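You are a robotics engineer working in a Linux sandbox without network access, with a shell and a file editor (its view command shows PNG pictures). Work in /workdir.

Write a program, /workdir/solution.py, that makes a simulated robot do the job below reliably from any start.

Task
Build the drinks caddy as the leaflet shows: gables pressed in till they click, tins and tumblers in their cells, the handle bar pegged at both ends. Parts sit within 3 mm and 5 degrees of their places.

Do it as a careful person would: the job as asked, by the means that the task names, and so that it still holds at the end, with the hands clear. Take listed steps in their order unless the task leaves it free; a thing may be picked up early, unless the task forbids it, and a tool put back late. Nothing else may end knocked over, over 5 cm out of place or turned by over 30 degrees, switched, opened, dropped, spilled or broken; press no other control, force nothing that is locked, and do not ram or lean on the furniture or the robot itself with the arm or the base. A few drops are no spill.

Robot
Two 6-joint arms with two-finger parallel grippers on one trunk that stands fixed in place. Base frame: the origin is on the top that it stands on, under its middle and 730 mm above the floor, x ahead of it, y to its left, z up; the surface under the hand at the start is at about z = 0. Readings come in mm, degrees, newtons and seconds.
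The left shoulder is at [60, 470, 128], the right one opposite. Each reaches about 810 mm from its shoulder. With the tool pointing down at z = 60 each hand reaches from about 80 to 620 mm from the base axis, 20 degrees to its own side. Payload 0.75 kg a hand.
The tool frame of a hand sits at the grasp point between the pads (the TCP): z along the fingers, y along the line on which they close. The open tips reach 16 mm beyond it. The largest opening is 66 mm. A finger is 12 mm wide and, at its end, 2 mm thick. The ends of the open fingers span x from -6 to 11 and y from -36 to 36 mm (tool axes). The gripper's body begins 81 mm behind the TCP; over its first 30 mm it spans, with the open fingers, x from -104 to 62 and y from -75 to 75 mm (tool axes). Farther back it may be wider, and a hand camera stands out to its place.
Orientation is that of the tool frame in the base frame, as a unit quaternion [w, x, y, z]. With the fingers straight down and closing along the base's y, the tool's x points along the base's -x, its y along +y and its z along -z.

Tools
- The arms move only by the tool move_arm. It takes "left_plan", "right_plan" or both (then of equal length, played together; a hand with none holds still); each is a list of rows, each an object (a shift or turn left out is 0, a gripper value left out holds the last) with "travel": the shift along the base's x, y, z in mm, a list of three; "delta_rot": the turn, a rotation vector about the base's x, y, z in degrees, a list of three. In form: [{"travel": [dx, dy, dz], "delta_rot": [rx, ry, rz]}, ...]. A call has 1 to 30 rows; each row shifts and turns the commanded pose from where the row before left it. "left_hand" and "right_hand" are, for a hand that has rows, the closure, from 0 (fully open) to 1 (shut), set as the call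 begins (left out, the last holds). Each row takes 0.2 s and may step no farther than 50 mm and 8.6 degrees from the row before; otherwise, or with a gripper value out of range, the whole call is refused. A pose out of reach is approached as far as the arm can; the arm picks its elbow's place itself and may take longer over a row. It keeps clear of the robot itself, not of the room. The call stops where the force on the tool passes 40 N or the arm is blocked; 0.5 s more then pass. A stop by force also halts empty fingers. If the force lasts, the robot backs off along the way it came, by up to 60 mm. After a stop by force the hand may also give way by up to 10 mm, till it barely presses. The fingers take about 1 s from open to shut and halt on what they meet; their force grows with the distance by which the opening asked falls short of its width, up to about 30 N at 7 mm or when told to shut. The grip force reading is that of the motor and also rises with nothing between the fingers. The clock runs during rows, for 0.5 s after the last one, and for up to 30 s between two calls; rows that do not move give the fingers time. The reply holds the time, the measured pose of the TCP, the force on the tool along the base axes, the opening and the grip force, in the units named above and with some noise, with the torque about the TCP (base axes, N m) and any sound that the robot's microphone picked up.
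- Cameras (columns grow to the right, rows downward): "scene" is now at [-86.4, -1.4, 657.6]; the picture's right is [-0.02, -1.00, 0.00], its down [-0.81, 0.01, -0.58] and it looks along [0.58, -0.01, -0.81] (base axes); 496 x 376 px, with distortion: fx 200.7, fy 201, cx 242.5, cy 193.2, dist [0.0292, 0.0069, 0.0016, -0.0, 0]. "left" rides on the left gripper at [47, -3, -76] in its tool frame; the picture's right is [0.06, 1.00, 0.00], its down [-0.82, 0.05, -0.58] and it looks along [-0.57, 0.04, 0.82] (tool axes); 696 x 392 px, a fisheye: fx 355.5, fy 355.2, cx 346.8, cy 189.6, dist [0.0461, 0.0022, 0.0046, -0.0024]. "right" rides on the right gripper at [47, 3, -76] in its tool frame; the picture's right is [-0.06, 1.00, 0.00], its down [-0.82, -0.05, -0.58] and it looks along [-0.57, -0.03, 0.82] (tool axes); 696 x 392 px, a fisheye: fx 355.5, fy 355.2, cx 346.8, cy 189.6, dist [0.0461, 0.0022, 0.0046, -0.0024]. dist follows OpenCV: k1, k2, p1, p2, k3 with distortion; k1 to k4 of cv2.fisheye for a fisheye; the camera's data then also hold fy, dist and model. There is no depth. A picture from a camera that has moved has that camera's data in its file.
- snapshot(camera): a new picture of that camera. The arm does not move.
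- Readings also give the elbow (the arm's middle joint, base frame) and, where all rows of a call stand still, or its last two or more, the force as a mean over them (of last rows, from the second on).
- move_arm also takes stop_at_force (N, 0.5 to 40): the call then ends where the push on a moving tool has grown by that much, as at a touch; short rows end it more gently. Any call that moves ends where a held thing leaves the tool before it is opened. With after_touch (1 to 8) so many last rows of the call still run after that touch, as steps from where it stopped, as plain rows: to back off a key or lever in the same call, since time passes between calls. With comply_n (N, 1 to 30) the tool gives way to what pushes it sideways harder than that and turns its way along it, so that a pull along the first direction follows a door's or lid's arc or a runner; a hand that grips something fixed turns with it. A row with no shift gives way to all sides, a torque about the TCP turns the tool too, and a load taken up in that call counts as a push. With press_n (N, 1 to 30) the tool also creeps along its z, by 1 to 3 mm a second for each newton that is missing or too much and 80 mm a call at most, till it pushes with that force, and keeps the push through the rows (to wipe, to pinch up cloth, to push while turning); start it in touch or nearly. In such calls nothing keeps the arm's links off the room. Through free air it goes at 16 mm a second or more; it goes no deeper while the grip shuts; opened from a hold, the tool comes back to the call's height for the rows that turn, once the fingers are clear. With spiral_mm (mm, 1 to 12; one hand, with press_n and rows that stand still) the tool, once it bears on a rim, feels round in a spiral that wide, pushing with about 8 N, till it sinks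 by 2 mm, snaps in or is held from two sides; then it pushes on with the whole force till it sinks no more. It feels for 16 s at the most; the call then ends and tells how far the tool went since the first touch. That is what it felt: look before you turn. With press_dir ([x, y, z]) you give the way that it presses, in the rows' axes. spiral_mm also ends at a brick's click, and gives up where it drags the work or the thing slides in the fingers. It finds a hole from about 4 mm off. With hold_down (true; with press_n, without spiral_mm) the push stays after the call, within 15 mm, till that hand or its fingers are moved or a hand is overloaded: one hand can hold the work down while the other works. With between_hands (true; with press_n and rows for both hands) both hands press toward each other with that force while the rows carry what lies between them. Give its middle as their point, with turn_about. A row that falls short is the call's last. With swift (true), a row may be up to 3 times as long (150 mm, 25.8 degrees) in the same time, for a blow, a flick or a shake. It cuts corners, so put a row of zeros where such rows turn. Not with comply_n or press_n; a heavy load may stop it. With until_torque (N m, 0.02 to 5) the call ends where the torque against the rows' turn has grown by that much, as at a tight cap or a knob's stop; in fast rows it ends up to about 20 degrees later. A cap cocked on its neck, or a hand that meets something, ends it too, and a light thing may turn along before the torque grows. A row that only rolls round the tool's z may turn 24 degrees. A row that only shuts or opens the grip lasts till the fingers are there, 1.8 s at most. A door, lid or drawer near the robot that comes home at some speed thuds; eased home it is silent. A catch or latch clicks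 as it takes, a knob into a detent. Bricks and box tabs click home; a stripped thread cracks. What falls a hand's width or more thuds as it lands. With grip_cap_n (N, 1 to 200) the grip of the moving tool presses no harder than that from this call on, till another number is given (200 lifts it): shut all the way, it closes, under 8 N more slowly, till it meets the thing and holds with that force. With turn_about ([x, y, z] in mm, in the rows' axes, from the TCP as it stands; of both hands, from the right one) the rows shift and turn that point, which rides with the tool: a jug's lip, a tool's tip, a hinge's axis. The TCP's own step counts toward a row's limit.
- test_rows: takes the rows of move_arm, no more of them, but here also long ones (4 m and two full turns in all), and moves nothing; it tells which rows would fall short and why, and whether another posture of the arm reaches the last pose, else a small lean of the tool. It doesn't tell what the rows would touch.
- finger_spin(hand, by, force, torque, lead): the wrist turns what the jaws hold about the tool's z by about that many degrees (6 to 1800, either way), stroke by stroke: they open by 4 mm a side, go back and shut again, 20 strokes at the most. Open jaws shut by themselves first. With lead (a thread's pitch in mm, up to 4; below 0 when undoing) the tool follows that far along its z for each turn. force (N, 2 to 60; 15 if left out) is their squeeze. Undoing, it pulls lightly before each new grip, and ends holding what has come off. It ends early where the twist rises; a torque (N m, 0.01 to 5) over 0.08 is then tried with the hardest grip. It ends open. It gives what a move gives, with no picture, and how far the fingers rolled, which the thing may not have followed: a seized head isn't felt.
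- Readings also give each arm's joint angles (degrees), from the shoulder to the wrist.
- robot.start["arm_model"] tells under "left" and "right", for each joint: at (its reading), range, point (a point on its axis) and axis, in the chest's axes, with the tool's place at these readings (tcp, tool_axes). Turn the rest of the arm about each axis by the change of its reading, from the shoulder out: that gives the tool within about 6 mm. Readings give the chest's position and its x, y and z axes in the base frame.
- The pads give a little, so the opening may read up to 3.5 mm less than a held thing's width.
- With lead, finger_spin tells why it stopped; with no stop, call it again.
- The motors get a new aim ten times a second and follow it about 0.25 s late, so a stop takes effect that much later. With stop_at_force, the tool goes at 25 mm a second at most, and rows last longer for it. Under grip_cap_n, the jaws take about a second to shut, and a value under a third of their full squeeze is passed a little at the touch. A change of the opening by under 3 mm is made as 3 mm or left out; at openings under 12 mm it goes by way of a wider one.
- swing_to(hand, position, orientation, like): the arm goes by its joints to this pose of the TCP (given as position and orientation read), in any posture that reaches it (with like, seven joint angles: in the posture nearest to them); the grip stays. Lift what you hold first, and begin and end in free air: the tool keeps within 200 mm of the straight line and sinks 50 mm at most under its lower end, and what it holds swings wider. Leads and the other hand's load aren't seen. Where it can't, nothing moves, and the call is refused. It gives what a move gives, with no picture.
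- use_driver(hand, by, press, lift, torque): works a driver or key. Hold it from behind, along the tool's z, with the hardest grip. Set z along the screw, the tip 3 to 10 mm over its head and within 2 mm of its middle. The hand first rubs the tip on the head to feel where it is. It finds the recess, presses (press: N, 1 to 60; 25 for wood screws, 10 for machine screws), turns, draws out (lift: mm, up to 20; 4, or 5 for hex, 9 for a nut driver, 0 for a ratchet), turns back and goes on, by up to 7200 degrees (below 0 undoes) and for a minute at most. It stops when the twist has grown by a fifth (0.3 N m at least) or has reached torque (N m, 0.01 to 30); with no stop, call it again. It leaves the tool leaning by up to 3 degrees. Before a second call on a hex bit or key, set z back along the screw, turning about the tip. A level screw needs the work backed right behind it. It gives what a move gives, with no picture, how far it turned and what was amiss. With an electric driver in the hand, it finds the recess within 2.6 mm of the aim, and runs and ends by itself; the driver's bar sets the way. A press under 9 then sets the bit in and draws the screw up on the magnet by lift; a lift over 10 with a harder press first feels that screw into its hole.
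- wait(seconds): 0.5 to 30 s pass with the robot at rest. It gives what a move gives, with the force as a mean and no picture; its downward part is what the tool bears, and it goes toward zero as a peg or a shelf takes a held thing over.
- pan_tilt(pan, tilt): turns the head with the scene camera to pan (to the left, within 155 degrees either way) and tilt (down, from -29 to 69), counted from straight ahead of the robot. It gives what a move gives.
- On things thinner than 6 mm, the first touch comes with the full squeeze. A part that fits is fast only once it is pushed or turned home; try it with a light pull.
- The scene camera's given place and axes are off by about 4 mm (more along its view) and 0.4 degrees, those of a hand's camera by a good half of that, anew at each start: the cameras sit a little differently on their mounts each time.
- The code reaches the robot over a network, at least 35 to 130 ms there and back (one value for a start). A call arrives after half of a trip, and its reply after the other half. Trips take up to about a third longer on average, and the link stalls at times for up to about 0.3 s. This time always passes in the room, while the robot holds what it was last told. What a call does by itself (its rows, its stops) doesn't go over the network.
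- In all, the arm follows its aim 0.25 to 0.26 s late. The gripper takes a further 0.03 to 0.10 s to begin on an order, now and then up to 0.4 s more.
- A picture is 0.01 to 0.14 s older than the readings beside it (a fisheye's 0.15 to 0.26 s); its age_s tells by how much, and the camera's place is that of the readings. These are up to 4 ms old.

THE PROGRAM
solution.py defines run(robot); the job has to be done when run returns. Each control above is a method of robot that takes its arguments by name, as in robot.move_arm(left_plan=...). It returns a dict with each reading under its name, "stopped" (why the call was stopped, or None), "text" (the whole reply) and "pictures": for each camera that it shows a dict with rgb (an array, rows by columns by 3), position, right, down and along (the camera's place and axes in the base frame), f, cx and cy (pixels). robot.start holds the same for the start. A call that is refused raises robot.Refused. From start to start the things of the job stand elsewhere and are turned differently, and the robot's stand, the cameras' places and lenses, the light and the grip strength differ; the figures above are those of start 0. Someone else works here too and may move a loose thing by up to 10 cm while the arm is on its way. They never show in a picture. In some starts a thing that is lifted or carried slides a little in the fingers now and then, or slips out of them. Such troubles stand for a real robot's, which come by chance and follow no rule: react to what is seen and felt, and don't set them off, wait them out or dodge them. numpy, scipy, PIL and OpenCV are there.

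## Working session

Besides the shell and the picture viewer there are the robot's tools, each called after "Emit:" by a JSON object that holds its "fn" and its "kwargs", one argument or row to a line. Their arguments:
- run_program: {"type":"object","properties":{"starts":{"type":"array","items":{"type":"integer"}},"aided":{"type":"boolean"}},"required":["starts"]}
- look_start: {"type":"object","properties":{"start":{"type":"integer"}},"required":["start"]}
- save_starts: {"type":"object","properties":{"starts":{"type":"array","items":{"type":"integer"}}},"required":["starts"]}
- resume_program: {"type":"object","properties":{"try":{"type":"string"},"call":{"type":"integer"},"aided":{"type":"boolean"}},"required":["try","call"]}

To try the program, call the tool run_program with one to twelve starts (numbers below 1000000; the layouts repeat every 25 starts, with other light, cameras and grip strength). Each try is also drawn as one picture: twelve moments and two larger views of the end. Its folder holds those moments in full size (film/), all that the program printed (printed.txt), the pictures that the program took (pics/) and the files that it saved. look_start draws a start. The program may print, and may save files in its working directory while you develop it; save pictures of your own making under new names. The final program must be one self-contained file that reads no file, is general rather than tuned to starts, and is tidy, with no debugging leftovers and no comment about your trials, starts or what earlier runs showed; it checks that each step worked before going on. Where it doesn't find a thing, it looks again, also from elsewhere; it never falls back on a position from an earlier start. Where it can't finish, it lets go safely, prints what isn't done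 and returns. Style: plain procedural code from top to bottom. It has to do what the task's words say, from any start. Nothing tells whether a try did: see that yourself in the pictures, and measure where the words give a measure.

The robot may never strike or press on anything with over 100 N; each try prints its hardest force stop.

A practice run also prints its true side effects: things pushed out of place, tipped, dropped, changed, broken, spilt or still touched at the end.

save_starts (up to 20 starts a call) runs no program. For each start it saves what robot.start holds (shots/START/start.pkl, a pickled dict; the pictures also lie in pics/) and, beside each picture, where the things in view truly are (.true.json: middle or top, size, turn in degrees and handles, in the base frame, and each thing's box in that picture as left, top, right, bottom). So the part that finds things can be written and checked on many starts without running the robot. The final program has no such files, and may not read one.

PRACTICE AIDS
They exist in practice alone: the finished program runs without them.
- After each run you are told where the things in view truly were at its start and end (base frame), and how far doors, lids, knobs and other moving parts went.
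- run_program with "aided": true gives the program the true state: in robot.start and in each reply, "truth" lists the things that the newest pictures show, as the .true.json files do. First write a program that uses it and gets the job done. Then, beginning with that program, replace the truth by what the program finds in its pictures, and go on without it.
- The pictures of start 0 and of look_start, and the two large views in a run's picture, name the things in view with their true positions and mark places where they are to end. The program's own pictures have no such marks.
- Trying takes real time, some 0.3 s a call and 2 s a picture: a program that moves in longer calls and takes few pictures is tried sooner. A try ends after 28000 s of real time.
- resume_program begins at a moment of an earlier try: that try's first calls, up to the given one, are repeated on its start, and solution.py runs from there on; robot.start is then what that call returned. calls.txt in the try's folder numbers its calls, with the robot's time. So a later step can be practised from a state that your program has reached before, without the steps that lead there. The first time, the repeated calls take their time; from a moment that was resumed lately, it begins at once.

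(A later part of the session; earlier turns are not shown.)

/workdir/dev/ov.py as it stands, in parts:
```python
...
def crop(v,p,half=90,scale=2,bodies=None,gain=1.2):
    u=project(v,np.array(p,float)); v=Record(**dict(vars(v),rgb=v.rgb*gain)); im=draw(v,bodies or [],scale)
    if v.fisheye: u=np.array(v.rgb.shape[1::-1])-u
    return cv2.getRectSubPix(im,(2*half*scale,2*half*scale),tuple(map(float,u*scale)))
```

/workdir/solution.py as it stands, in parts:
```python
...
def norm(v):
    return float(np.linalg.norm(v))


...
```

Emit:
{"fn": "run_program", "kwargs": {
  "starts": [219,220,221,222,223,224,225,226,227,228]
}}

```text
start 219: the program ran to its end; ended at 1106 s after 666 calls; force stops 0; side effects: none; picture: runs/059_start219/film.png
truly, at the start (base frame, mm): caddy floor middle [223.0, 91.0, 6.0], turned -117.0 degrees; divider middle [247.0, 356.0, 41.0], turned -113.0 degrees; side rail middle [160.0, -257.0, 35.0], turned -64.0 degrees; handle peg middle [375.0, -21.0, 26.0], turned 157.0 degrees; divider middle [229.0, 315.0, 41.0], turned -113.0 degrees; side rail middle [201.0, -238.0, 35.0], turned -64.0 degrees; handle peg middle [299.0, -223.0, 40.0], turned 116.0 degrees; middle rail middle [241.0, -218.0, 35.0], turned -64.0 degrees; handle bar middle [429.0, 72.0, 8.0], turned -99.0 degrees; orange powder tin middle [481.0, 380.0, 44.0], turned 4.0 degrees; steel tumbler middle [451.0, -98.0, 42.0], turned 88.0 degrees; lemon powder tin middle [458.0, 282.0, 44.0], turned -149.0 degrees; steel tumbler middle [431.0, -201.0, 42.0], turned 98.0 degrees; berry powder tin middle [432.0, 469.0, 44.0], turned -78.0 degrees; steel tumbler middle [513.0, -249.0, 42.0], turned -105.0 degrees; gable middle [282.0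, 439.0, 89.0], turned -113.0 degrees
truly, at the end (base frame, mm): caddy floor middle [208.0, 43.0, 6.0], turned -119.0 degrees; divider middle [191.0, 14.0, 32.0], turned -120.0 degrees; side rail middle [265.0, 10.0, 37.0], turned -119.0 degrees; handle peg middle [262.0, 139.0, 148.0], turned 111.0 degrees; divider middle [224.0, 72.0, 32.0], turned -120.0 degrees; side rail middle [150.0, 76.0, 37.0], turned 61.0 degrees; handle peg middle [152.0, -54.0, 148.0], turned -134.0 degrees; middle rail middle [207.0, 42.0, 37.0], turned -120.0 degrees; handle bar middle [207.0, 42.0, 140.0], turned -120.0 degrees; orange powder tin middle [146.0, 1.0, 56.0], turned -103.0 degrees; steel tumbler middle [268.0, 84.0, 54.0], turned 97.0 degrees; lemon powder tin middle [179.0, 59.0, 56.0], turned 163.0 degrees; steel tumbler middle [203.0, -30.0, 54.0], turned -55.0 degrees; berry powder tin middle [210.0, 115.0, 56.0], turned -11.0 degrees; steel tumbler middle [236.0, 27.0, 54.0], turned -22.0 degrees; gable middle [159.0, -44.0, 80.0], turned -119.0 degrees
Trying again: the berry tin has slid in the fingers.
Trying again: the peg has slid in the fingers.
The caddy is built.

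start 220: the program ran to its end; ended at 1199 s after 673 calls; force stops 0; side effects: none; picture: runs/059_start220/film.png
truly, at the start (base frame, mm): caddy floor middle [222.0, 67.0, 6.0], turned 96.0 degrees; divider middle [284.0, 294.0, 41.0], turned -74.0 degrees; side rail middle [131.0, -277.0, 35.0], turned -58.0 degrees; handle peg middle [330.0, -129.0, 26.0], turned -30.0 degrees; divider middle [297.0, 251.0, 41.0], turned -74.0 degrees; side rail middle [169.0, -254.0, 35.0], turned -58.0 degrees; handle peg middle [266.0, -229.0, 40.0], turned 122.0 degrees; middle rail middle [208.0, -230.0, 35.0], turned -58.0 degrees; handle bar middle [475.0, 58.0, 8.0], turned 82.0 degrees; orange powder tin middle [481.0, 369.0, 44.0], turned -72.0 degrees; steel tumbler middle [382.0, 12.0, 42.0], turned 2.0 degrees; lemon powder tin middle [374.0, 99.0, 44.0], turned 79.0 degrees; steel tumbler middle [457.0, -182.0, 42.0], turned -153.0 degrees; berry powder tin middle [349.0, 516.0, 44.0], turned -12.0 degrees; steel tumbler middle [525.0, -297.0, 42.0], turned 165.0 degrees; gable middle [259.0, 381.0, 89.0], turned -74.0 degrees
truly, at the end (base frame, mm): caddy floor middle [220.0, 68.0, 6.0], turned 97.0 degrees; divider middle [217.0, 101.0, 32.0], turned -83.0 degrees; side rail middle [286.0, 75.0, 37.0], turned 97.0 degrees; handle peg middle [234.0, -42.0, 148.0], turned -52.0 degrees; divider middle [224.0, 35.0, 32.0], turned 97.0 degrees; side rail middle [155.0, 60.0, 37.0], turned 97.0 degrees; handle peg middle [207.0, 178.0, 148.0], turned -101.0 degrees; middle rail middle [221.0, 68.0, 37.0], turned -83.0 degrees; handle bar middle [220.0, 68.0, 140.0], turned 97.0 degrees; orange powder tin middle [246.0, 138.0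, 56.0], turned 134.0 degrees; steel tumbler middle [181.0, 129.0, 54.0], turned 107.0 degrees; lemon powder tin middle [253.0, 71.0, 56.0], turned 151.0 degrees; steel tumbler middle [196.0, -2.0, 54.0], turned 89.0 degrees; berry powder tin middle [262.0, 6.0, 56.0], turned 2.0 degrees; steel tumbler middle [187.0, 64.0, 54.0], turned -168.0 degrees; gable middle [232.0, -31.0, 80.0], turned 97.0 degrees
The caddy is built.

start 221: the program ran to its end; ended at 1327 s after 744 calls; force stops 0; side effects: none; picture: runs/059_start221/film.png
truly, at the start (base frame, mm): caddy floor middle [247.0, -10.0, 6.0], turned -97.0 degrees; divider middle [223.0, 266.0, 41.0], turned -65.0 degrees; side rail middle [208.0, -291.0, 35.0], turned -84.0 degrees; handle peg middle [359.0, -215.0, 13.0], turned 86.0 degrees; divider middle [242.0, 225.0, 41.0], turned -65.0 degrees; side rail middle [253.0, -286.0, 35.0], turned -84.0 degrees; handle peg middle [327.0, -255.0, 40.0], turned -146.0 degrees; middle rail middle [297.0, -281.0, 35.0], turned -84.0 degrees; handle bar middle [470.0, 11.0, 8.0], turned -106.0 degrees; orange powder tin middle [586.0, 264.0, 44.0], turned 124.0 degrees; steel tumbler middle [467.0, -201.0, 42.0], turned 120.0 degrees; lemon powder tin middle [380.0, 178.0, 44.0], turned -95.0 degrees; steel tumbler middle [439.0, -311.0, 42.0], turned -75.0 degrees; berry powder tin middle [459.0, 306.0, 44.0], turned -162.0 degrees; steel tumbler middle [546.0, -328.0, 42.0], turned -110.0 degrees; gable middle [185.0, 347.0, 89.0], turned -65.0 degrees
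truly, at the end (base frame, mm): caddy floor middle [238.0, -16.0, 6.0], turned -138.0 degrees; divider middle [213.0, -39.0, 32.0], turned 42.0 degrees; side rail middle [282.0, -65.0, 37.0], turned -138.0 degrees; handle peg middle [156.0, -91.0, 148.0], turned 148.0 degrees; divider middle [263.0, 6.0, 32.0], turned 42.0 degrees; side rail middle [194.0, 33.0, 37.0], turned 42.0 degrees; handle peg middle [321.0, 59.0, 148.0], turned -57.0 degrees; middle rail middle [238.0, -16.0, 37.0], turned 42.0 degrees; handle bar middle [239.0, -16.0, 140.0], turned -138.0 degrees; orange powder tin middle [168.0, -37.0, 56.0], turned 19.0 degrees; steel tumbler middle [212.0, -85.0, 54.0], turned -55.0 degrees; lemon powder tin middle [217.0, 7.0, 56.0], turned -123.0 degrees; steel tumbler middle [260.0, -40.0, 54.0], turned -38.0 degrees; berry powder tin middle [264.0, 52.0, 56.0], turned -68.0 degrees; steel tumbler middle [310.0, 4.0, 54.0], turned -56.0 degrees; gable middle [312.0, 50.0, 80.0], turned 42.0 degrees
Trying again: a pose is out of the left arm's reach.
The caddy is built.

start 222: the program ran to its end; ended at 1287 s after 719 calls; force stops 0; side effects: none; picture: runs/059_start222/film.png
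truly, at the start (base frame, mm): caddy floor middle [284.0, -22.0, 6.0], turned -83.0 degrees; divider middle [258.0, 196.0, 41.0], turned -79.0 degrees; side rail middle [170.0, -290.0, 35.0], turned -80.0 degrees; handle peg middle [303.0, -236.0, 40.0], turned 100.0 degrees; divider middle [266.0, 152.0, 41.0], turned -79.0 degrees; side rail middle [215.0, -282.0, 35.0], turned -80.0 degrees; handle peg middle [287.0, -312.0, 33.0], turned 83.0 degrees; middle rail middle [257.0, -275.0, 35.0], turned -80.0 degrees; handle bar middle [423.0, 15.0, 8.0], turned -94.0 degrees; orange powder tin middle [446.0, 272.0, 44.0], turned -180.0 degrees; steel tumbler middle [398.0, -235.0, 42.0], turned 77.0 degrees; lemon powder tin middle [481.0, 114.0, 44.0], turned -1.0 degrees; steel tumbler middle [559.0, -337.0, 42.0], turned -177.0 degrees; berry powder tin middle [456.0, 361.0, 44.0], turned 10.0 degrees; steel tumbler middle [408.0, -399.0, 42.0], turned -15.0 degrees; gable middle [240.0, 285.0, 89.0], turned -79.0 degrees
truly, at the end (base frame, mm): caddy floor middle [216.0, -21.0, 6.0], turned -109.0 degrees; divider middle [205.0, -52.0, 32.0], turned -109.0 degrees; side rail middle [153.0, 1.0, 37.0], turned -109.0 degrees; handle peg middle [179.0, -125.0, 148.0], turned 41.0 degrees; divider middle [226.0, 10.0, 32.0], turned -109.0 degrees; side rail middle [279.0, -42.0, 37.0], turned -109.0 degrees; handle peg middle [253.0, 84.0, 148.0], turned -123.0 degrees; middle rail middle [215.0, -21.0, 37.0], turned -109.0 degrees; handle bar middle [216.0, -21.0, 140.0], turned -109.0 degrees; orange powder tin middle [163.0, -73.0, 56.0], turned 165.0 degrees; steel tumbler middle [248.0, -32.0, 54.0], turned 113.0 degrees; lemon powder tin middle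 [185.0, -10.0, 56.0], turned -46.0 degrees; steel tumbler middle [269.0, 31.0, 54.0], turned -130.0 degrees; berry powder tin middle [205.0, 52.0, 56.0], turned 12.0 degrees; steel tumbler middle [225.0, -93.0, 54.0], turned 117.0 degrees; gable middle [183.0, -115.0, 80.0], turned 71.0 degrees
Trying again: the peg is gone from its place.
The caddy is built.

start 223: the program ran to its end; ended at 1265 s after 741 calls; force stops 0; side effects: none; picture: runs/059_start223/film.png
truly, at the start (base frame, mm): caddy floor middle [271.0, 31.0, 6.0], turned -74.0 degrees; divider middle [247.0, 264.0, 41.0], turned -91.0 degrees; side rail middle [141.0, -240.0, 35.0], turned -106.0 degrees; handle peg middle [303.0, -262.0, 26.0], turned 71.0 degrees; divider middle [246.0, 219.0, 41.0], turned -91.0 degrees; side rail middle [184.0, -252.0, 35.0], turned -106.0 degrees; handle peg middle [389.0, -280.0, 26.0], turned -70.0 degrees; middle rail middle [228.0, -264.0, 35.0], turned -106.0 degrees; handle bar middle [453.0, 49.0, 8.0], turned -80.0 degrees; orange powder tin middle [446.0, 317.0, 44.0], turned -99.0 degrees; steel tumbler middle [397.0, -208.0, 42.0], turned 177.0 degrees; lemon powder tin middle [391.0, 230.0, 44.0], turned 82.0 degrees; steel tumbler middle [524.0, -237.0, 42.0], turned 59.0 degrees; berry powder tin middle [499.0, 420.0, 44.0], turned 37.0 degrees; steel tumbler middle [478.0, -347.0, 42.0], turned 84.0 degrees; gable middle [249.0, 354.0, 89.0], turned -91.0 degrees
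truly, at the end (base frame, mm): caddy floor middle [254.0, 0.0, 6.0], turned -118.0 degrees; divider middle [238.0, -28.0, 32.0], turned -118.0 degrees; side rail middle [312.0, -31.0, 37.0], turned -118.0 degrees; handle peg middle [201.0, -97.0, 148.0], turned -35.0 degrees; divider middle [270.0, 30.0, 32.0], turned 62.0 degrees; side rail middle [196.0, 32.0, 37.0], turned -118.0 degrees; handle peg middle [306.0, 99.0, 148.0], turned 34.0 degrees; middle rail middle [254.0, 1.0, 37.0], turned -118.0 degrees; handle bar middle [254.0, 1.0, 140.0], turned -118.0 degrees; orange powder tin middle [193.0, -43.0, 56.0], turned 164.0 degrees; steel tumbler middle [314.0, 44.0, 54.0], turned 120.0 degrees; lemon powder tin middle [224.0, 15.0, 56.0], turned 52.0 degrees; steel tumbler middle [283.0, -15.0, 54.0], turned -97.0 degrees; berry powder tin middle [255.0, 74.0, 56.0], turned 27.0 degrees; steel tumbler middle [252.0, -72.0, 54.0], turned -141.0 degrees; gable middle [301.0, 88.0, 80.0], turned -118.0 degrees
Trying again: the tumbler slipped out of the fingers.
Trying again: a pose is out of the left arm's reach.
Trying again: the orange tin is off its place.
The caddy is built.

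start 224: the program ran to its end; ended at 1332 s after 783 calls; force stops 0; side effects: none; picture: runs/059_start224/film.png
truly, at the start (base frame, mm): caddy floor middle [260.0, -1.0, 6.0], turned -10.0 degrees; divider middle [222.0, 212.0, 41.0], turned -81.0 degrees; side rail middle [215.0, -273.0, 35.0], turned -82.0 degrees; handle peg middle [349.0, -224.0, 40.0], turned 98.0 degrees; divider middle [229.0, 168.0, 41.0], turned -81.0 degrees; side rail middle [259.0, -267.0, 35.0], turned -82.0 degrees; handle peg middle [338.0, -277.0, 39.0], turned -162.0 degrees; middle rail middle [304.0, -261.0, 35.0], turned -82.0 degrees; handle bar middle [464.0, 14.0, 8.0], turned -90.0 degrees; orange powder tin middle [400.0, 287.0, 44.0], turned 114.0 degrees; steel tumbler middle [435.0, -201.0, 42.0], turned 71.0 degrees; lemon powder tin middle [385.0, 184.0, 44.0], turned 127.0 degrees; steel tumbler middle [469.0, -286.0, 42.0], turned 76.0 degrees; berry powder tin middle [501.0, 354.0, 44.0], turned -76.0 degrees; steel tumbler middle [552.0, -396.0, 42.0], turned -122.0 degrees; gable middle [207.0, 301.0, 89.0], turned -81.0 degrees
truly, at the end (base frame, mm): caddy floor middle [270.0, -6.0, 6.0], turned 68.0 degrees; divider middle [282.0, 25.0, 32.0], turned 68.0 degrees; side rail middle [209.0, 19.0, 37.0], turned -112.0 degrees; handle peg middle [310.0, 97.0, 148.0], turned 75.0 degrees; divider middle [258.0, -36.0, 32.0], turned 68.0 degrees; side rail middle [332.0, -30.0, 37.0], turned -112.0 degrees; handle peg middle [229.0, -110.0, 148.0], turned 140.0 degrees; middle rail middle [270.0, -5.0, 37.0], turned 68.0 degrees; handle bar middle [270.0, -6.0, 140.0], turned -111.0 degrees; orange powder tin middle [215.0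, -54.0, 56.0], turned 141.0 degrees; steel tumbler middle [301.0, -18.0, 54.0], turned 77.0 degrees; lemon powder tin middle [239.0, 7.0, 56.0], turned 104.0 degrees; steel tumbler middle [275.0, -79.0, 54.0], turned -151.0 degrees; berry powder tin middle [264.0, 67.0, 56.0], turned -73.0 degrees; steel tumbler middle [325.0, 43.0, 54.0], turned -70.0 degrees; gable middle [233.0, -98.0, 80.0], turned 68.0 degrees
Trying again: the tumbler is off its place.
Trying again: the tumbler is off its place.
Trying again: the orange tin is off its place.
The caddy is built.

start 225: the program ran to its end; ended at 1381 s after 779 calls; force stops 0; side effects: none; picture: runs/059_start225/film.png
truly, at the start (base frame, mm): caddy floor middle [196.0, 36.0, 6.0], turned 177.0 degrees; divider middle [141.0, 242.0, 41.0], turned -99.0 degrees; side rail middle [155.0, -209.0, 35.0], turned -92.0 degrees; handle peg middle [270.0, -195.0, 18.0], turned -3.0 degrees; divider middle [134.0, 197.0, 41.0], turned -99.0 degrees; side rail middle [200.0, -210.0, 35.0], turned -92.0 degrees; handle peg middle [315.0, -269.0, 26.0], turned -180.0 degrees; middle rail middle [245.0, -211.0, 35.0], turned -92.0 degrees; handle bar middle [425.0, -28.0, 8.0], turned -117.0 degrees; orange powder tin middle [554.0, 280.0, 44.0], turned -34.0 degrees; steel tumbler middle [448.0, -196.0, 42.0], turned -24.0 degrees; lemon powder tin middle [416.0, 171.0, 44.0], turned -154.0 degrees; steel tumbler middle [453.0, -288.0, 42.0], turned 87.0 degrees; berry powder tin middle [313.0, 286.0, 44.0], turned -35.0 degrees; steel tumbler middle [357.0, -410.0, 42.0], turned 135.0 degrees; gable middle [156.0, 330.0, 89.0], turned -99.0 degrees
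truly, at the end (base frame, mm): caddy floor middle [253.0, 41.0, 6.0], turned -133.0 degrees; divider middle [275.0, 66.0, 32.0], turned 48.0 degrees; side rail middle [204.0, 85.0, 37.0], turned 47.0 degrees; handle peg middle [328.0, 123.0, 148.0], turned 5.0 degrees; divider middle [230.0, 17.0, 32.0], turned 48.0 degrees; side rail middle [301.0, -4.0, 37.0], turned -133.0 degrees; handle peg middle [177.0, -39.0, 148.0], turned 94.0 degrees; middle rail middle [253.0, 41.0, 37.0], turned -133.0 degrees; handle bar middle [253.0, 42.0, 140.0], turned -133.0 degrees; orange powder tin middle [185.0, 15.0, 56.0], turned -128.0 degrees; steel tumbler middle [322.0, 68.0, 54.0], turned -13.0 degrees; lemon powder tin middle [229.0, 63.0, 56.0], turned 85.0 degrees; steel tumbler middle [277.0, 19.0, 54.0], turned -171.0 degrees; berry powder tin middle [274.0, 112.0, 56.0], turned 67.0 degrees; steel tumbler middle [232.0, -30.0, 54.0], turned 127.0 degrees; gable middle [185.0, -32.0, 80.0], turned 47.0 degrees
Trying again: the orange tin slipped out of the fingers.
Trying again: the berry tin slipped out of the fingers.
The caddy is built.

start 226: the program ran to its end; ended at 1276 s after 721 calls; force stops 0; side effects: none; picture: runs/059_start226/film.png
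truly, at the start (base frame, mm): caddy floor middle [256.0, 7.0, 6.0], turned -158.0 degrees; divider middle [228.0, 238.0, 41.0], turned -102.0 degrees; side rail middle [126.0, -258.0, 35.0], turned -92.0 degrees; handle peg middle [381.0, -292.0, 26.0], turned 34.0 degrees; divider middle [219.0, 194.0, 41.0], turned -102.0 degrees; side rail middle [171.0, -259.0, 35.0], turned -92.0 degrees; handle peg middle [265.0, -292.0, 40.0], turned 88.0 degrees; middle rail middle [216.0, -260.0, 35.0], turned -92.0 degrees; handle bar middle [452.0, -31.0, 8.0], turned -99.0 degrees; orange powder tin middle [462.0, 298.0, 44.0], turned 59.0 degrees; steel tumbler middle [401.0, -212.0, 42.0], turned 91.0 degrees; lemon powder tin middle [403.0, 210.0, 44.0], turned -41.0 degrees; steel tumbler middle [445.0, -287.0, 42.0], turned 0.0 degrees; berry powder tin middle [350.0, 415.0, 44.0], turned 18.0 degrees; steel tumbler middle [539.0, -355.0, 42.0], turned -4.0 degrees; gable middle [246.0, 326.0, 89.0], turned -102.0 degrees
truly, at the end (base frame, mm): caddy floor middle [256.0, 0.0, 6.0], turned -132.0 degrees; divider middle [278.0, 24.0, 32.0], turned 48.0 degrees; side rail middle [207.0, 44.0, 37.0], turned 48.0 degrees; handle peg middle [329.0, 82.0, 148.0], turned -13.0 degrees; divider middle [234.0, -25.0, 32.0], turned -132.0 degrees; side rail middle [305.0, -44.0, 37.0], turned -132.0 degrees; handle peg middle [181.0, -83.0, 148.0], turned -139.0 degrees; middle rail middle [255.0, 0.0, 37.0], turned -132.0 degrees; handle bar middle [255.0, 0.0, 140.0], turned -132.0 degrees; orange powder tin middle [187.0, -28.0, 56.0], turned 35.0 degrees; steel tumbler middle [237.0, -70.0, 54.0], turned -64.0 degrees; lemon powder tin middle [231.0, 21.0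, 56.0], turned -60.0 degrees; steel tumbler middle [281.0, -21.0, 54.0], turned 27.0 degrees; berry powder tin middle [275.0, 70.0, 56.0], turned -48.0 degrees; steel tumbler middle [324.0, 27.0, 54.0], turned 15.0 degrees; gable middle [322.0, 74.0, 80.0], turned 48.0 degrees
Trying again: the tumbler is off its place.
The caddy is built.

start 227: the program ran to its end; ended at 1134 s after 705 calls; force stops 0; side effects: none; picture: runs/059_start227/film.png
truly, at the start (base frame, mm): caddy floor middle [283.0, 25.0, 6.0], turned -92.0 degrees; divider middle [329.0, 314.0, 41.0], turned -96.0 degrees; side rail middle [202.0, -231.0, 35.0], turned -93.0 degrees; handle peg middle [372.0, -210.0, 26.0], turned -68.0 degrees; divider middle [325.0, 269.0, 41.0], turned -96.0 degrees; side rail middle [247.0, -233.0, 35.0], turned -93.0 degrees; handle peg middle [340.0, -268.0, 40.0], turned 87.0 degrees; middle rail middle [292.0, -236.0, 35.0], turned -93.0 degrees; handle bar middle [407.0, 47.0, 8.0], turned -89.0 degrees; orange powder tin middle [509.0, 313.0, 44.0], turned -83.0 degrees; steel tumbler middle [484.0, -56.0, 42.0], turned 22.0 degrees; lemon powder tin middle [469.0, 234.0, 44.0], turned -17.0 degrees; steel tumbler middle [429.0, -144.0, 42.0], turned 75.0 degrees; berry powder tin middle [544.0, 399.0, 44.0], turned 131.0 degrees; steel tumbler middle [566.0, -322.0, 42.0], turned 78.0 degrees; gable middle [338.0, 403.0, 89.0], turned -96.0 degrees
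truly, at the end (base frame, mm): caddy floor middle [212.0, 27.0, 6.0], turned -117.0 degrees; divider middle [197.0, -3.0, 32.0], turned -117.0 degrees; side rail middle [271.0, -3.0, 37.0], turned -117.0 degrees; handle peg middle [162.0, -72.0, 148.0], turned 7.0 degrees; divider middle [227.0, 57.0, 32.0], turned 63.0 degrees; side rail middle [153.0, 57.0, 37.0], turned -117.0 degrees; handle peg middle [261.0, 126.0, 148.0], turned 47.0 degrees; middle rail middle [212.0, 27.0, 37.0], turned -117.0 degrees; handle bar middle [212.0, 27.0, 140.0], turned -117.0 degrees; orange powder tin middle [153.0, -18.0, 56.0], turned 151.0 degrees; steel tumbler middle [272.0, 71.0, 54.0], turned 73.0 degrees; lemon powder tin middle [183.0, 42.0, 56.0], turned -59.0 degrees; steel tumbler middle [211.0, -46.0, 54.0], turned -86.0 degrees; berry powder tin middle [211.0, 101.0, 56.0], turned 173.0 degrees; steel tumbler middle [242.0, 12.0, 54.0], turned 174.0 degrees; gable middle [167.0, -62.0, 80.0], turned 63.0 degrees
Trying again: the berry tin is off its place.
The caddy is built.

start 228: the program ran to its end; ended at 1175 s after 667 calls; force stops 0; side effects: none; picture: runs/059_start228/film.png
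truly, at the start (base frame, mm): caddy floor middle [261.0, 191.0, 6.0], turned -124.0 degrees; divider middle [307.0, 467.0, 41.0], turned -67.0 degrees; side rail middle [155.0, -90.0, 35.0], turned -79.0 degrees; handle peg middle [395.0, -49.0, 26.0], turned 154.0 degrees; divider middle [324.0, 426.0, 41.0], turned -67.0 degrees; side rail middle [199.0, -82.0, 35.0], turned -79.0 degrees; handle peg middle [310.0, -116.0, 40.0], turned -130.0 degrees; middle rail middle [243.0, -73.0, 35.0], turned -79.0 degrees; handle bar middle [457.0, 204.0, 8.0], turned 102.0 degrees; orange powder tin middle [476.0, 465.0, 44.0], turned 164.0 degrees; steel tumbler middle [487.0, 22.0, 42.0], turned 85.0 degrees; lemon powder tin middle [487.0, 377.0, 44.0], turned -165.0 degrees; steel tumbler middle [413.0, -175.0, 42.0], turned 83.0 degrees; berry powder tin middle [473.0, 617.0, 44.0], turned 138.0 degrees; steel tumbler middle [619.0, -128.0, 42.0], turned -111.0 degrees; gable middle [272.0, 550.0, 89.0], turned -67.0 degrees
truly, at the end (base frame, mm): caddy floor middle [210.0, 143.0, 6.0], turned 172.0 degrees; divider middle [243.0, 138.0, 32.0], turned -8.0 degrees; side rail middle [219.0, 208.0, 37.0], turned -8.0 degrees; handle peg middle [322.0, 126.0, 148.0], turned 46.0 degrees; divider middle [178.0, 147.0, 32.0], turned 172.0 degrees; side rail middle [202.0, 77.0, 37.0], turned -8.0 degrees; handle peg middle [101.0, 158.0, 148.0], turned -79.0 degrees; middle rail middle [210.0, 142.0, 37.0], turned -8.0 degrees; handle bar middle [211.0, 142.0, 140.0], turned 172.0 degrees; orange powder tin middle [149.0, 185.0, 56.0], turned 78.0 degrees; steel tumbler middle [271.0, 101.0, 54.0], turned 151.0 degrees; lemon powder tin middle [215.0, 175.0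, 56.0], turned -100.0 degrees; steel tumbler middle [206.0, 110.0, 54.0], turned 71.0 degrees; berry powder tin middle [281.0, 167.0, 56.0], turned 40.0 degrees; steel tumbler middle [140.0, 120.0, 54.0], turned -23.0 degrees; gable middle [309.0, 129.0, 80.0], turned -8.0 degrees
Trying again: the middle rail has slid in the fingers.
Trying again: the berry tin is out of reach with this grip.
The caddy is built.
```

```bash
cd /workdir && cmp solution.py bak/solution_clean_c.py && cat > dev/endall.py <<'E'
import sys,numpy as np
# start floor div side peg div side peg mid bar orange tumbler lemon tumbler berry tumbler gable
for l in sys.stdin:
    v=[float(x) for x in l.split()]
    if not v: continue
    p=np.array(v[1:]).reshape(-1,2); fl,d1,s1,p1,d2,s2,p2,mid,bar,o,t1,le,t2,be,t3,g=p
    c=p[[0,1,2,4,5,7]].mean(0); u=(g-c)*99; d=d1-d2; u=u+d*33*np.sign(d@u); s=s1-s2; s=np.array([s[1],-s[0]]); u=u+s*66*np.sign(s@u); u/=np.linalg.norm(u)
    q=(p-c)@np.array([u,[-u[1],u[0]]]).T
    if q[9,1]<0: q=-q
    S=np.sign
    want=np.array([[0,0],[33*S(q[1,0]),0],[0,66*S(q[2,1])],[111*S(q[3,0]),0],[33*S(q[4,0]),0],[0,66*S(q[5,1])],[111*S(q[6,0]),0],[0,0],[0,0]]+[[round(x/66)*66,33*S(y)] for x,y in q[9:15]]+[[99*S(q[15,0]),0]])
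    e=np.linalg.norm(q-want,axis=1)
    print(int(v[0]),'boards %.1f bar %.1f pegs %.1f cans %.1f'%(e[[1,2,4,5,7,15]].max(),e[8],e[[3,6]].max(),e[9:15].max()),'tins at',want[[9,11,13]].astype(int).tolist(),'tumblers',sorted(want[[10,12,14]].astype(int).tolist()))
E
python dev/endall.py <<'E'
219 208 43 191 14 265 10 262 139 224 72 150 76 152 -54 207 42 207 42 146 1 268 84 179 59 203 -30 210 115 236 27 159 -44
220 220 68 217 101 286 75 234 -42 224 35 155 60 207 178 221 68 220 68 246 138 181 129 253 71 196 -2 262 6 187 64 232 -31
221 238 -16 213 -39 282 -65 156 -91 263 6 194 33 321 59 238 -16 239 -16 168 -37 212 -85 217 7 260 -40 264 52 310 4 312 50
222 216 -21 205 -52 153 1 179 -125 226 10 279 -42 253 84 215 -21 216 -21 163 -73 248 -32 185 -10 269 31 205 52 225 -93 183 -115
223 254 0 238 -28 312 -31 201 -97 270 30 196 32 306 99 254 1 254 1 193 -43 314 44 224 15 283 -15 255 74 252 -72 301 88
224 270 -6 282 25 209 19 310 97 258 -36 332 -30 229 -110 270 -5 270 -6 215 -54 301 -18 239 7 275 -79 264 67 325 43 233 -98
225 253 41 275 66 204 85 328 123 230 17 301 -4 177 -39 253 41 253 42 185 15 322 68 229 63 277 19 274 112 232 -30 185 -32
226 256 0 278 24 207 44 329 82 234 -25 305 -44 181 -83 255 0 255 0 187 -28 237 -70 231 21 281 -21 275 70 324 27 322 74
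227 212 27 197 -3 271 -3 162 -72 227 57 153 57 261 126 212 27 212 27 153 -18 272 71 183 42 211 -46 211 101 242 12 167 -62
228 210 143 243 138 219 208 322 126 178 147 202 77 101 158 210 142 211 142 149 185 271 101 215 175 206 110 281 167 140 120 309 129
E
python - <<'E'
from PIL import Image
ims=[Image.open(f'/workdir/runs/059_start{s}/film.png') for s in (223,225)]
print(ims[0].size)
W,H=ims[0].size
out=Image.new('RGB',(W,2*int(H*0.42)))
for i,im in enumerate(ims): out.paste(im.crop((0,H-int(H*0.42),W,H)),(0,i*int(H*0.42)))
out.thumbnail((1200,1200)); out.save('/workdir/v/end.png')
E
```

```text
219 boards 1.0 bar 1.0 pegs 0.9 cans 2.0 tins at [[-66, 33], [0, 33], [66, 33]] tumblers [[-66, -33], [0, -33], [66, -33]]
220 boards 0.5 bar 0.5 pegs 1.0 cans 1.2 tins at [[-66, 33], [0, 33], [66, 33]] tumblers [[-66, -33], [0, -33], [66, -33]]
221 boards 0.9 bar 1.0 pegs 1.1 cans 1.8 tins at [[-66, 33], [0, 33], [66, 33]] tumblers [[-66, -33], [0, -33], [66, -33]]
222 boards 1.0 bar 0.4 pegs 1.3 cans 1.2 tins at [[-66, 33], [0, 33], [66, 33]] tumblers [[-66, -33], [0, -33], [66, -33]]
223 boards 0.4 bar 0.3 pegs 1.1 cans 1.7 tins at [[-66, 33], [0, 33], [66, 33]] tumblers [[-66, -33], [0, -33], [66, -33]]
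224 boards 0.7 bar 0.5 pegs 1.5 cans 1.3 tins at [[-66, 33], [0, 33], [66, 33]] tumblers [[-66, -33], [0, -33], [66, -33]]
225 boards 0.8 bar 1.1 pegs 1.7 cans 1.3 tins at [[-66, 33], [0, 33], [66, 33]] tumblers [[-66, -33], [0, -33], [66, -33]]
226 boards 0.8 bar 0.8 pegs 1.0 cans 1.5 tins at [[-66, 33], [0, 33], [66, 33]] tumblers [[-66, -33], [0, -33], [66, -33]]
227 boards 0.7 bar 0.0 pegs 1.1 cans 1.4 tins at [[-66, 33], [0, 33], [66, 33]] tumblers [[-66, -33], [0, -33], [66, -33]]
228 boards 0.6 bar 0.8 pegs 2.4 cans 1.5 tins at [[-66, 33], [0, 33], [66, 33]] tumblers [[-66, -33], [0, -33], [66, -33]]
(1280, 1000)
```

View /workdir/v/end.png

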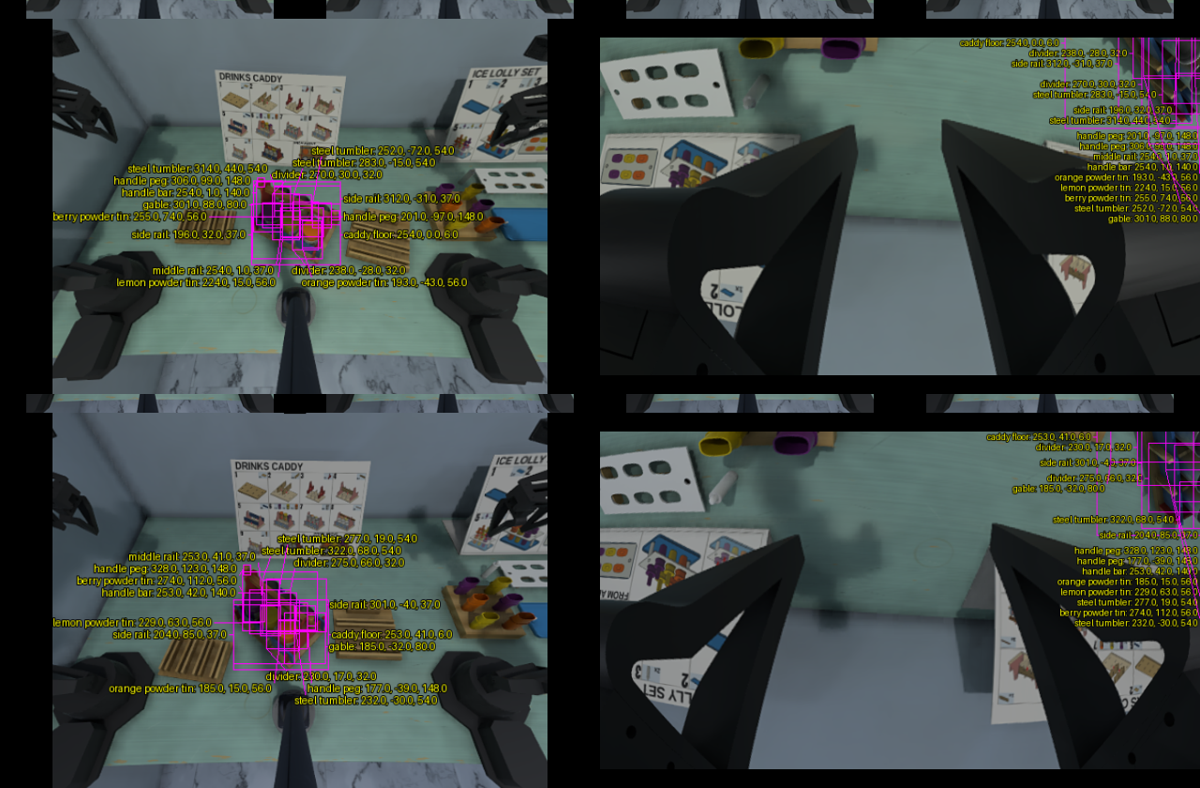

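```bash
cd /workdir && cmp solution.py bak/solution_clean_c.py && echo identical && python -m py_compile solution.py && echo compiles && wc -l solution.py && grep -nE "open\(|pickle|np\.load|imread|imwrite|truth|\.save\(" solution.py | head
```

```text
identical
compiles
2953 solution.py
```

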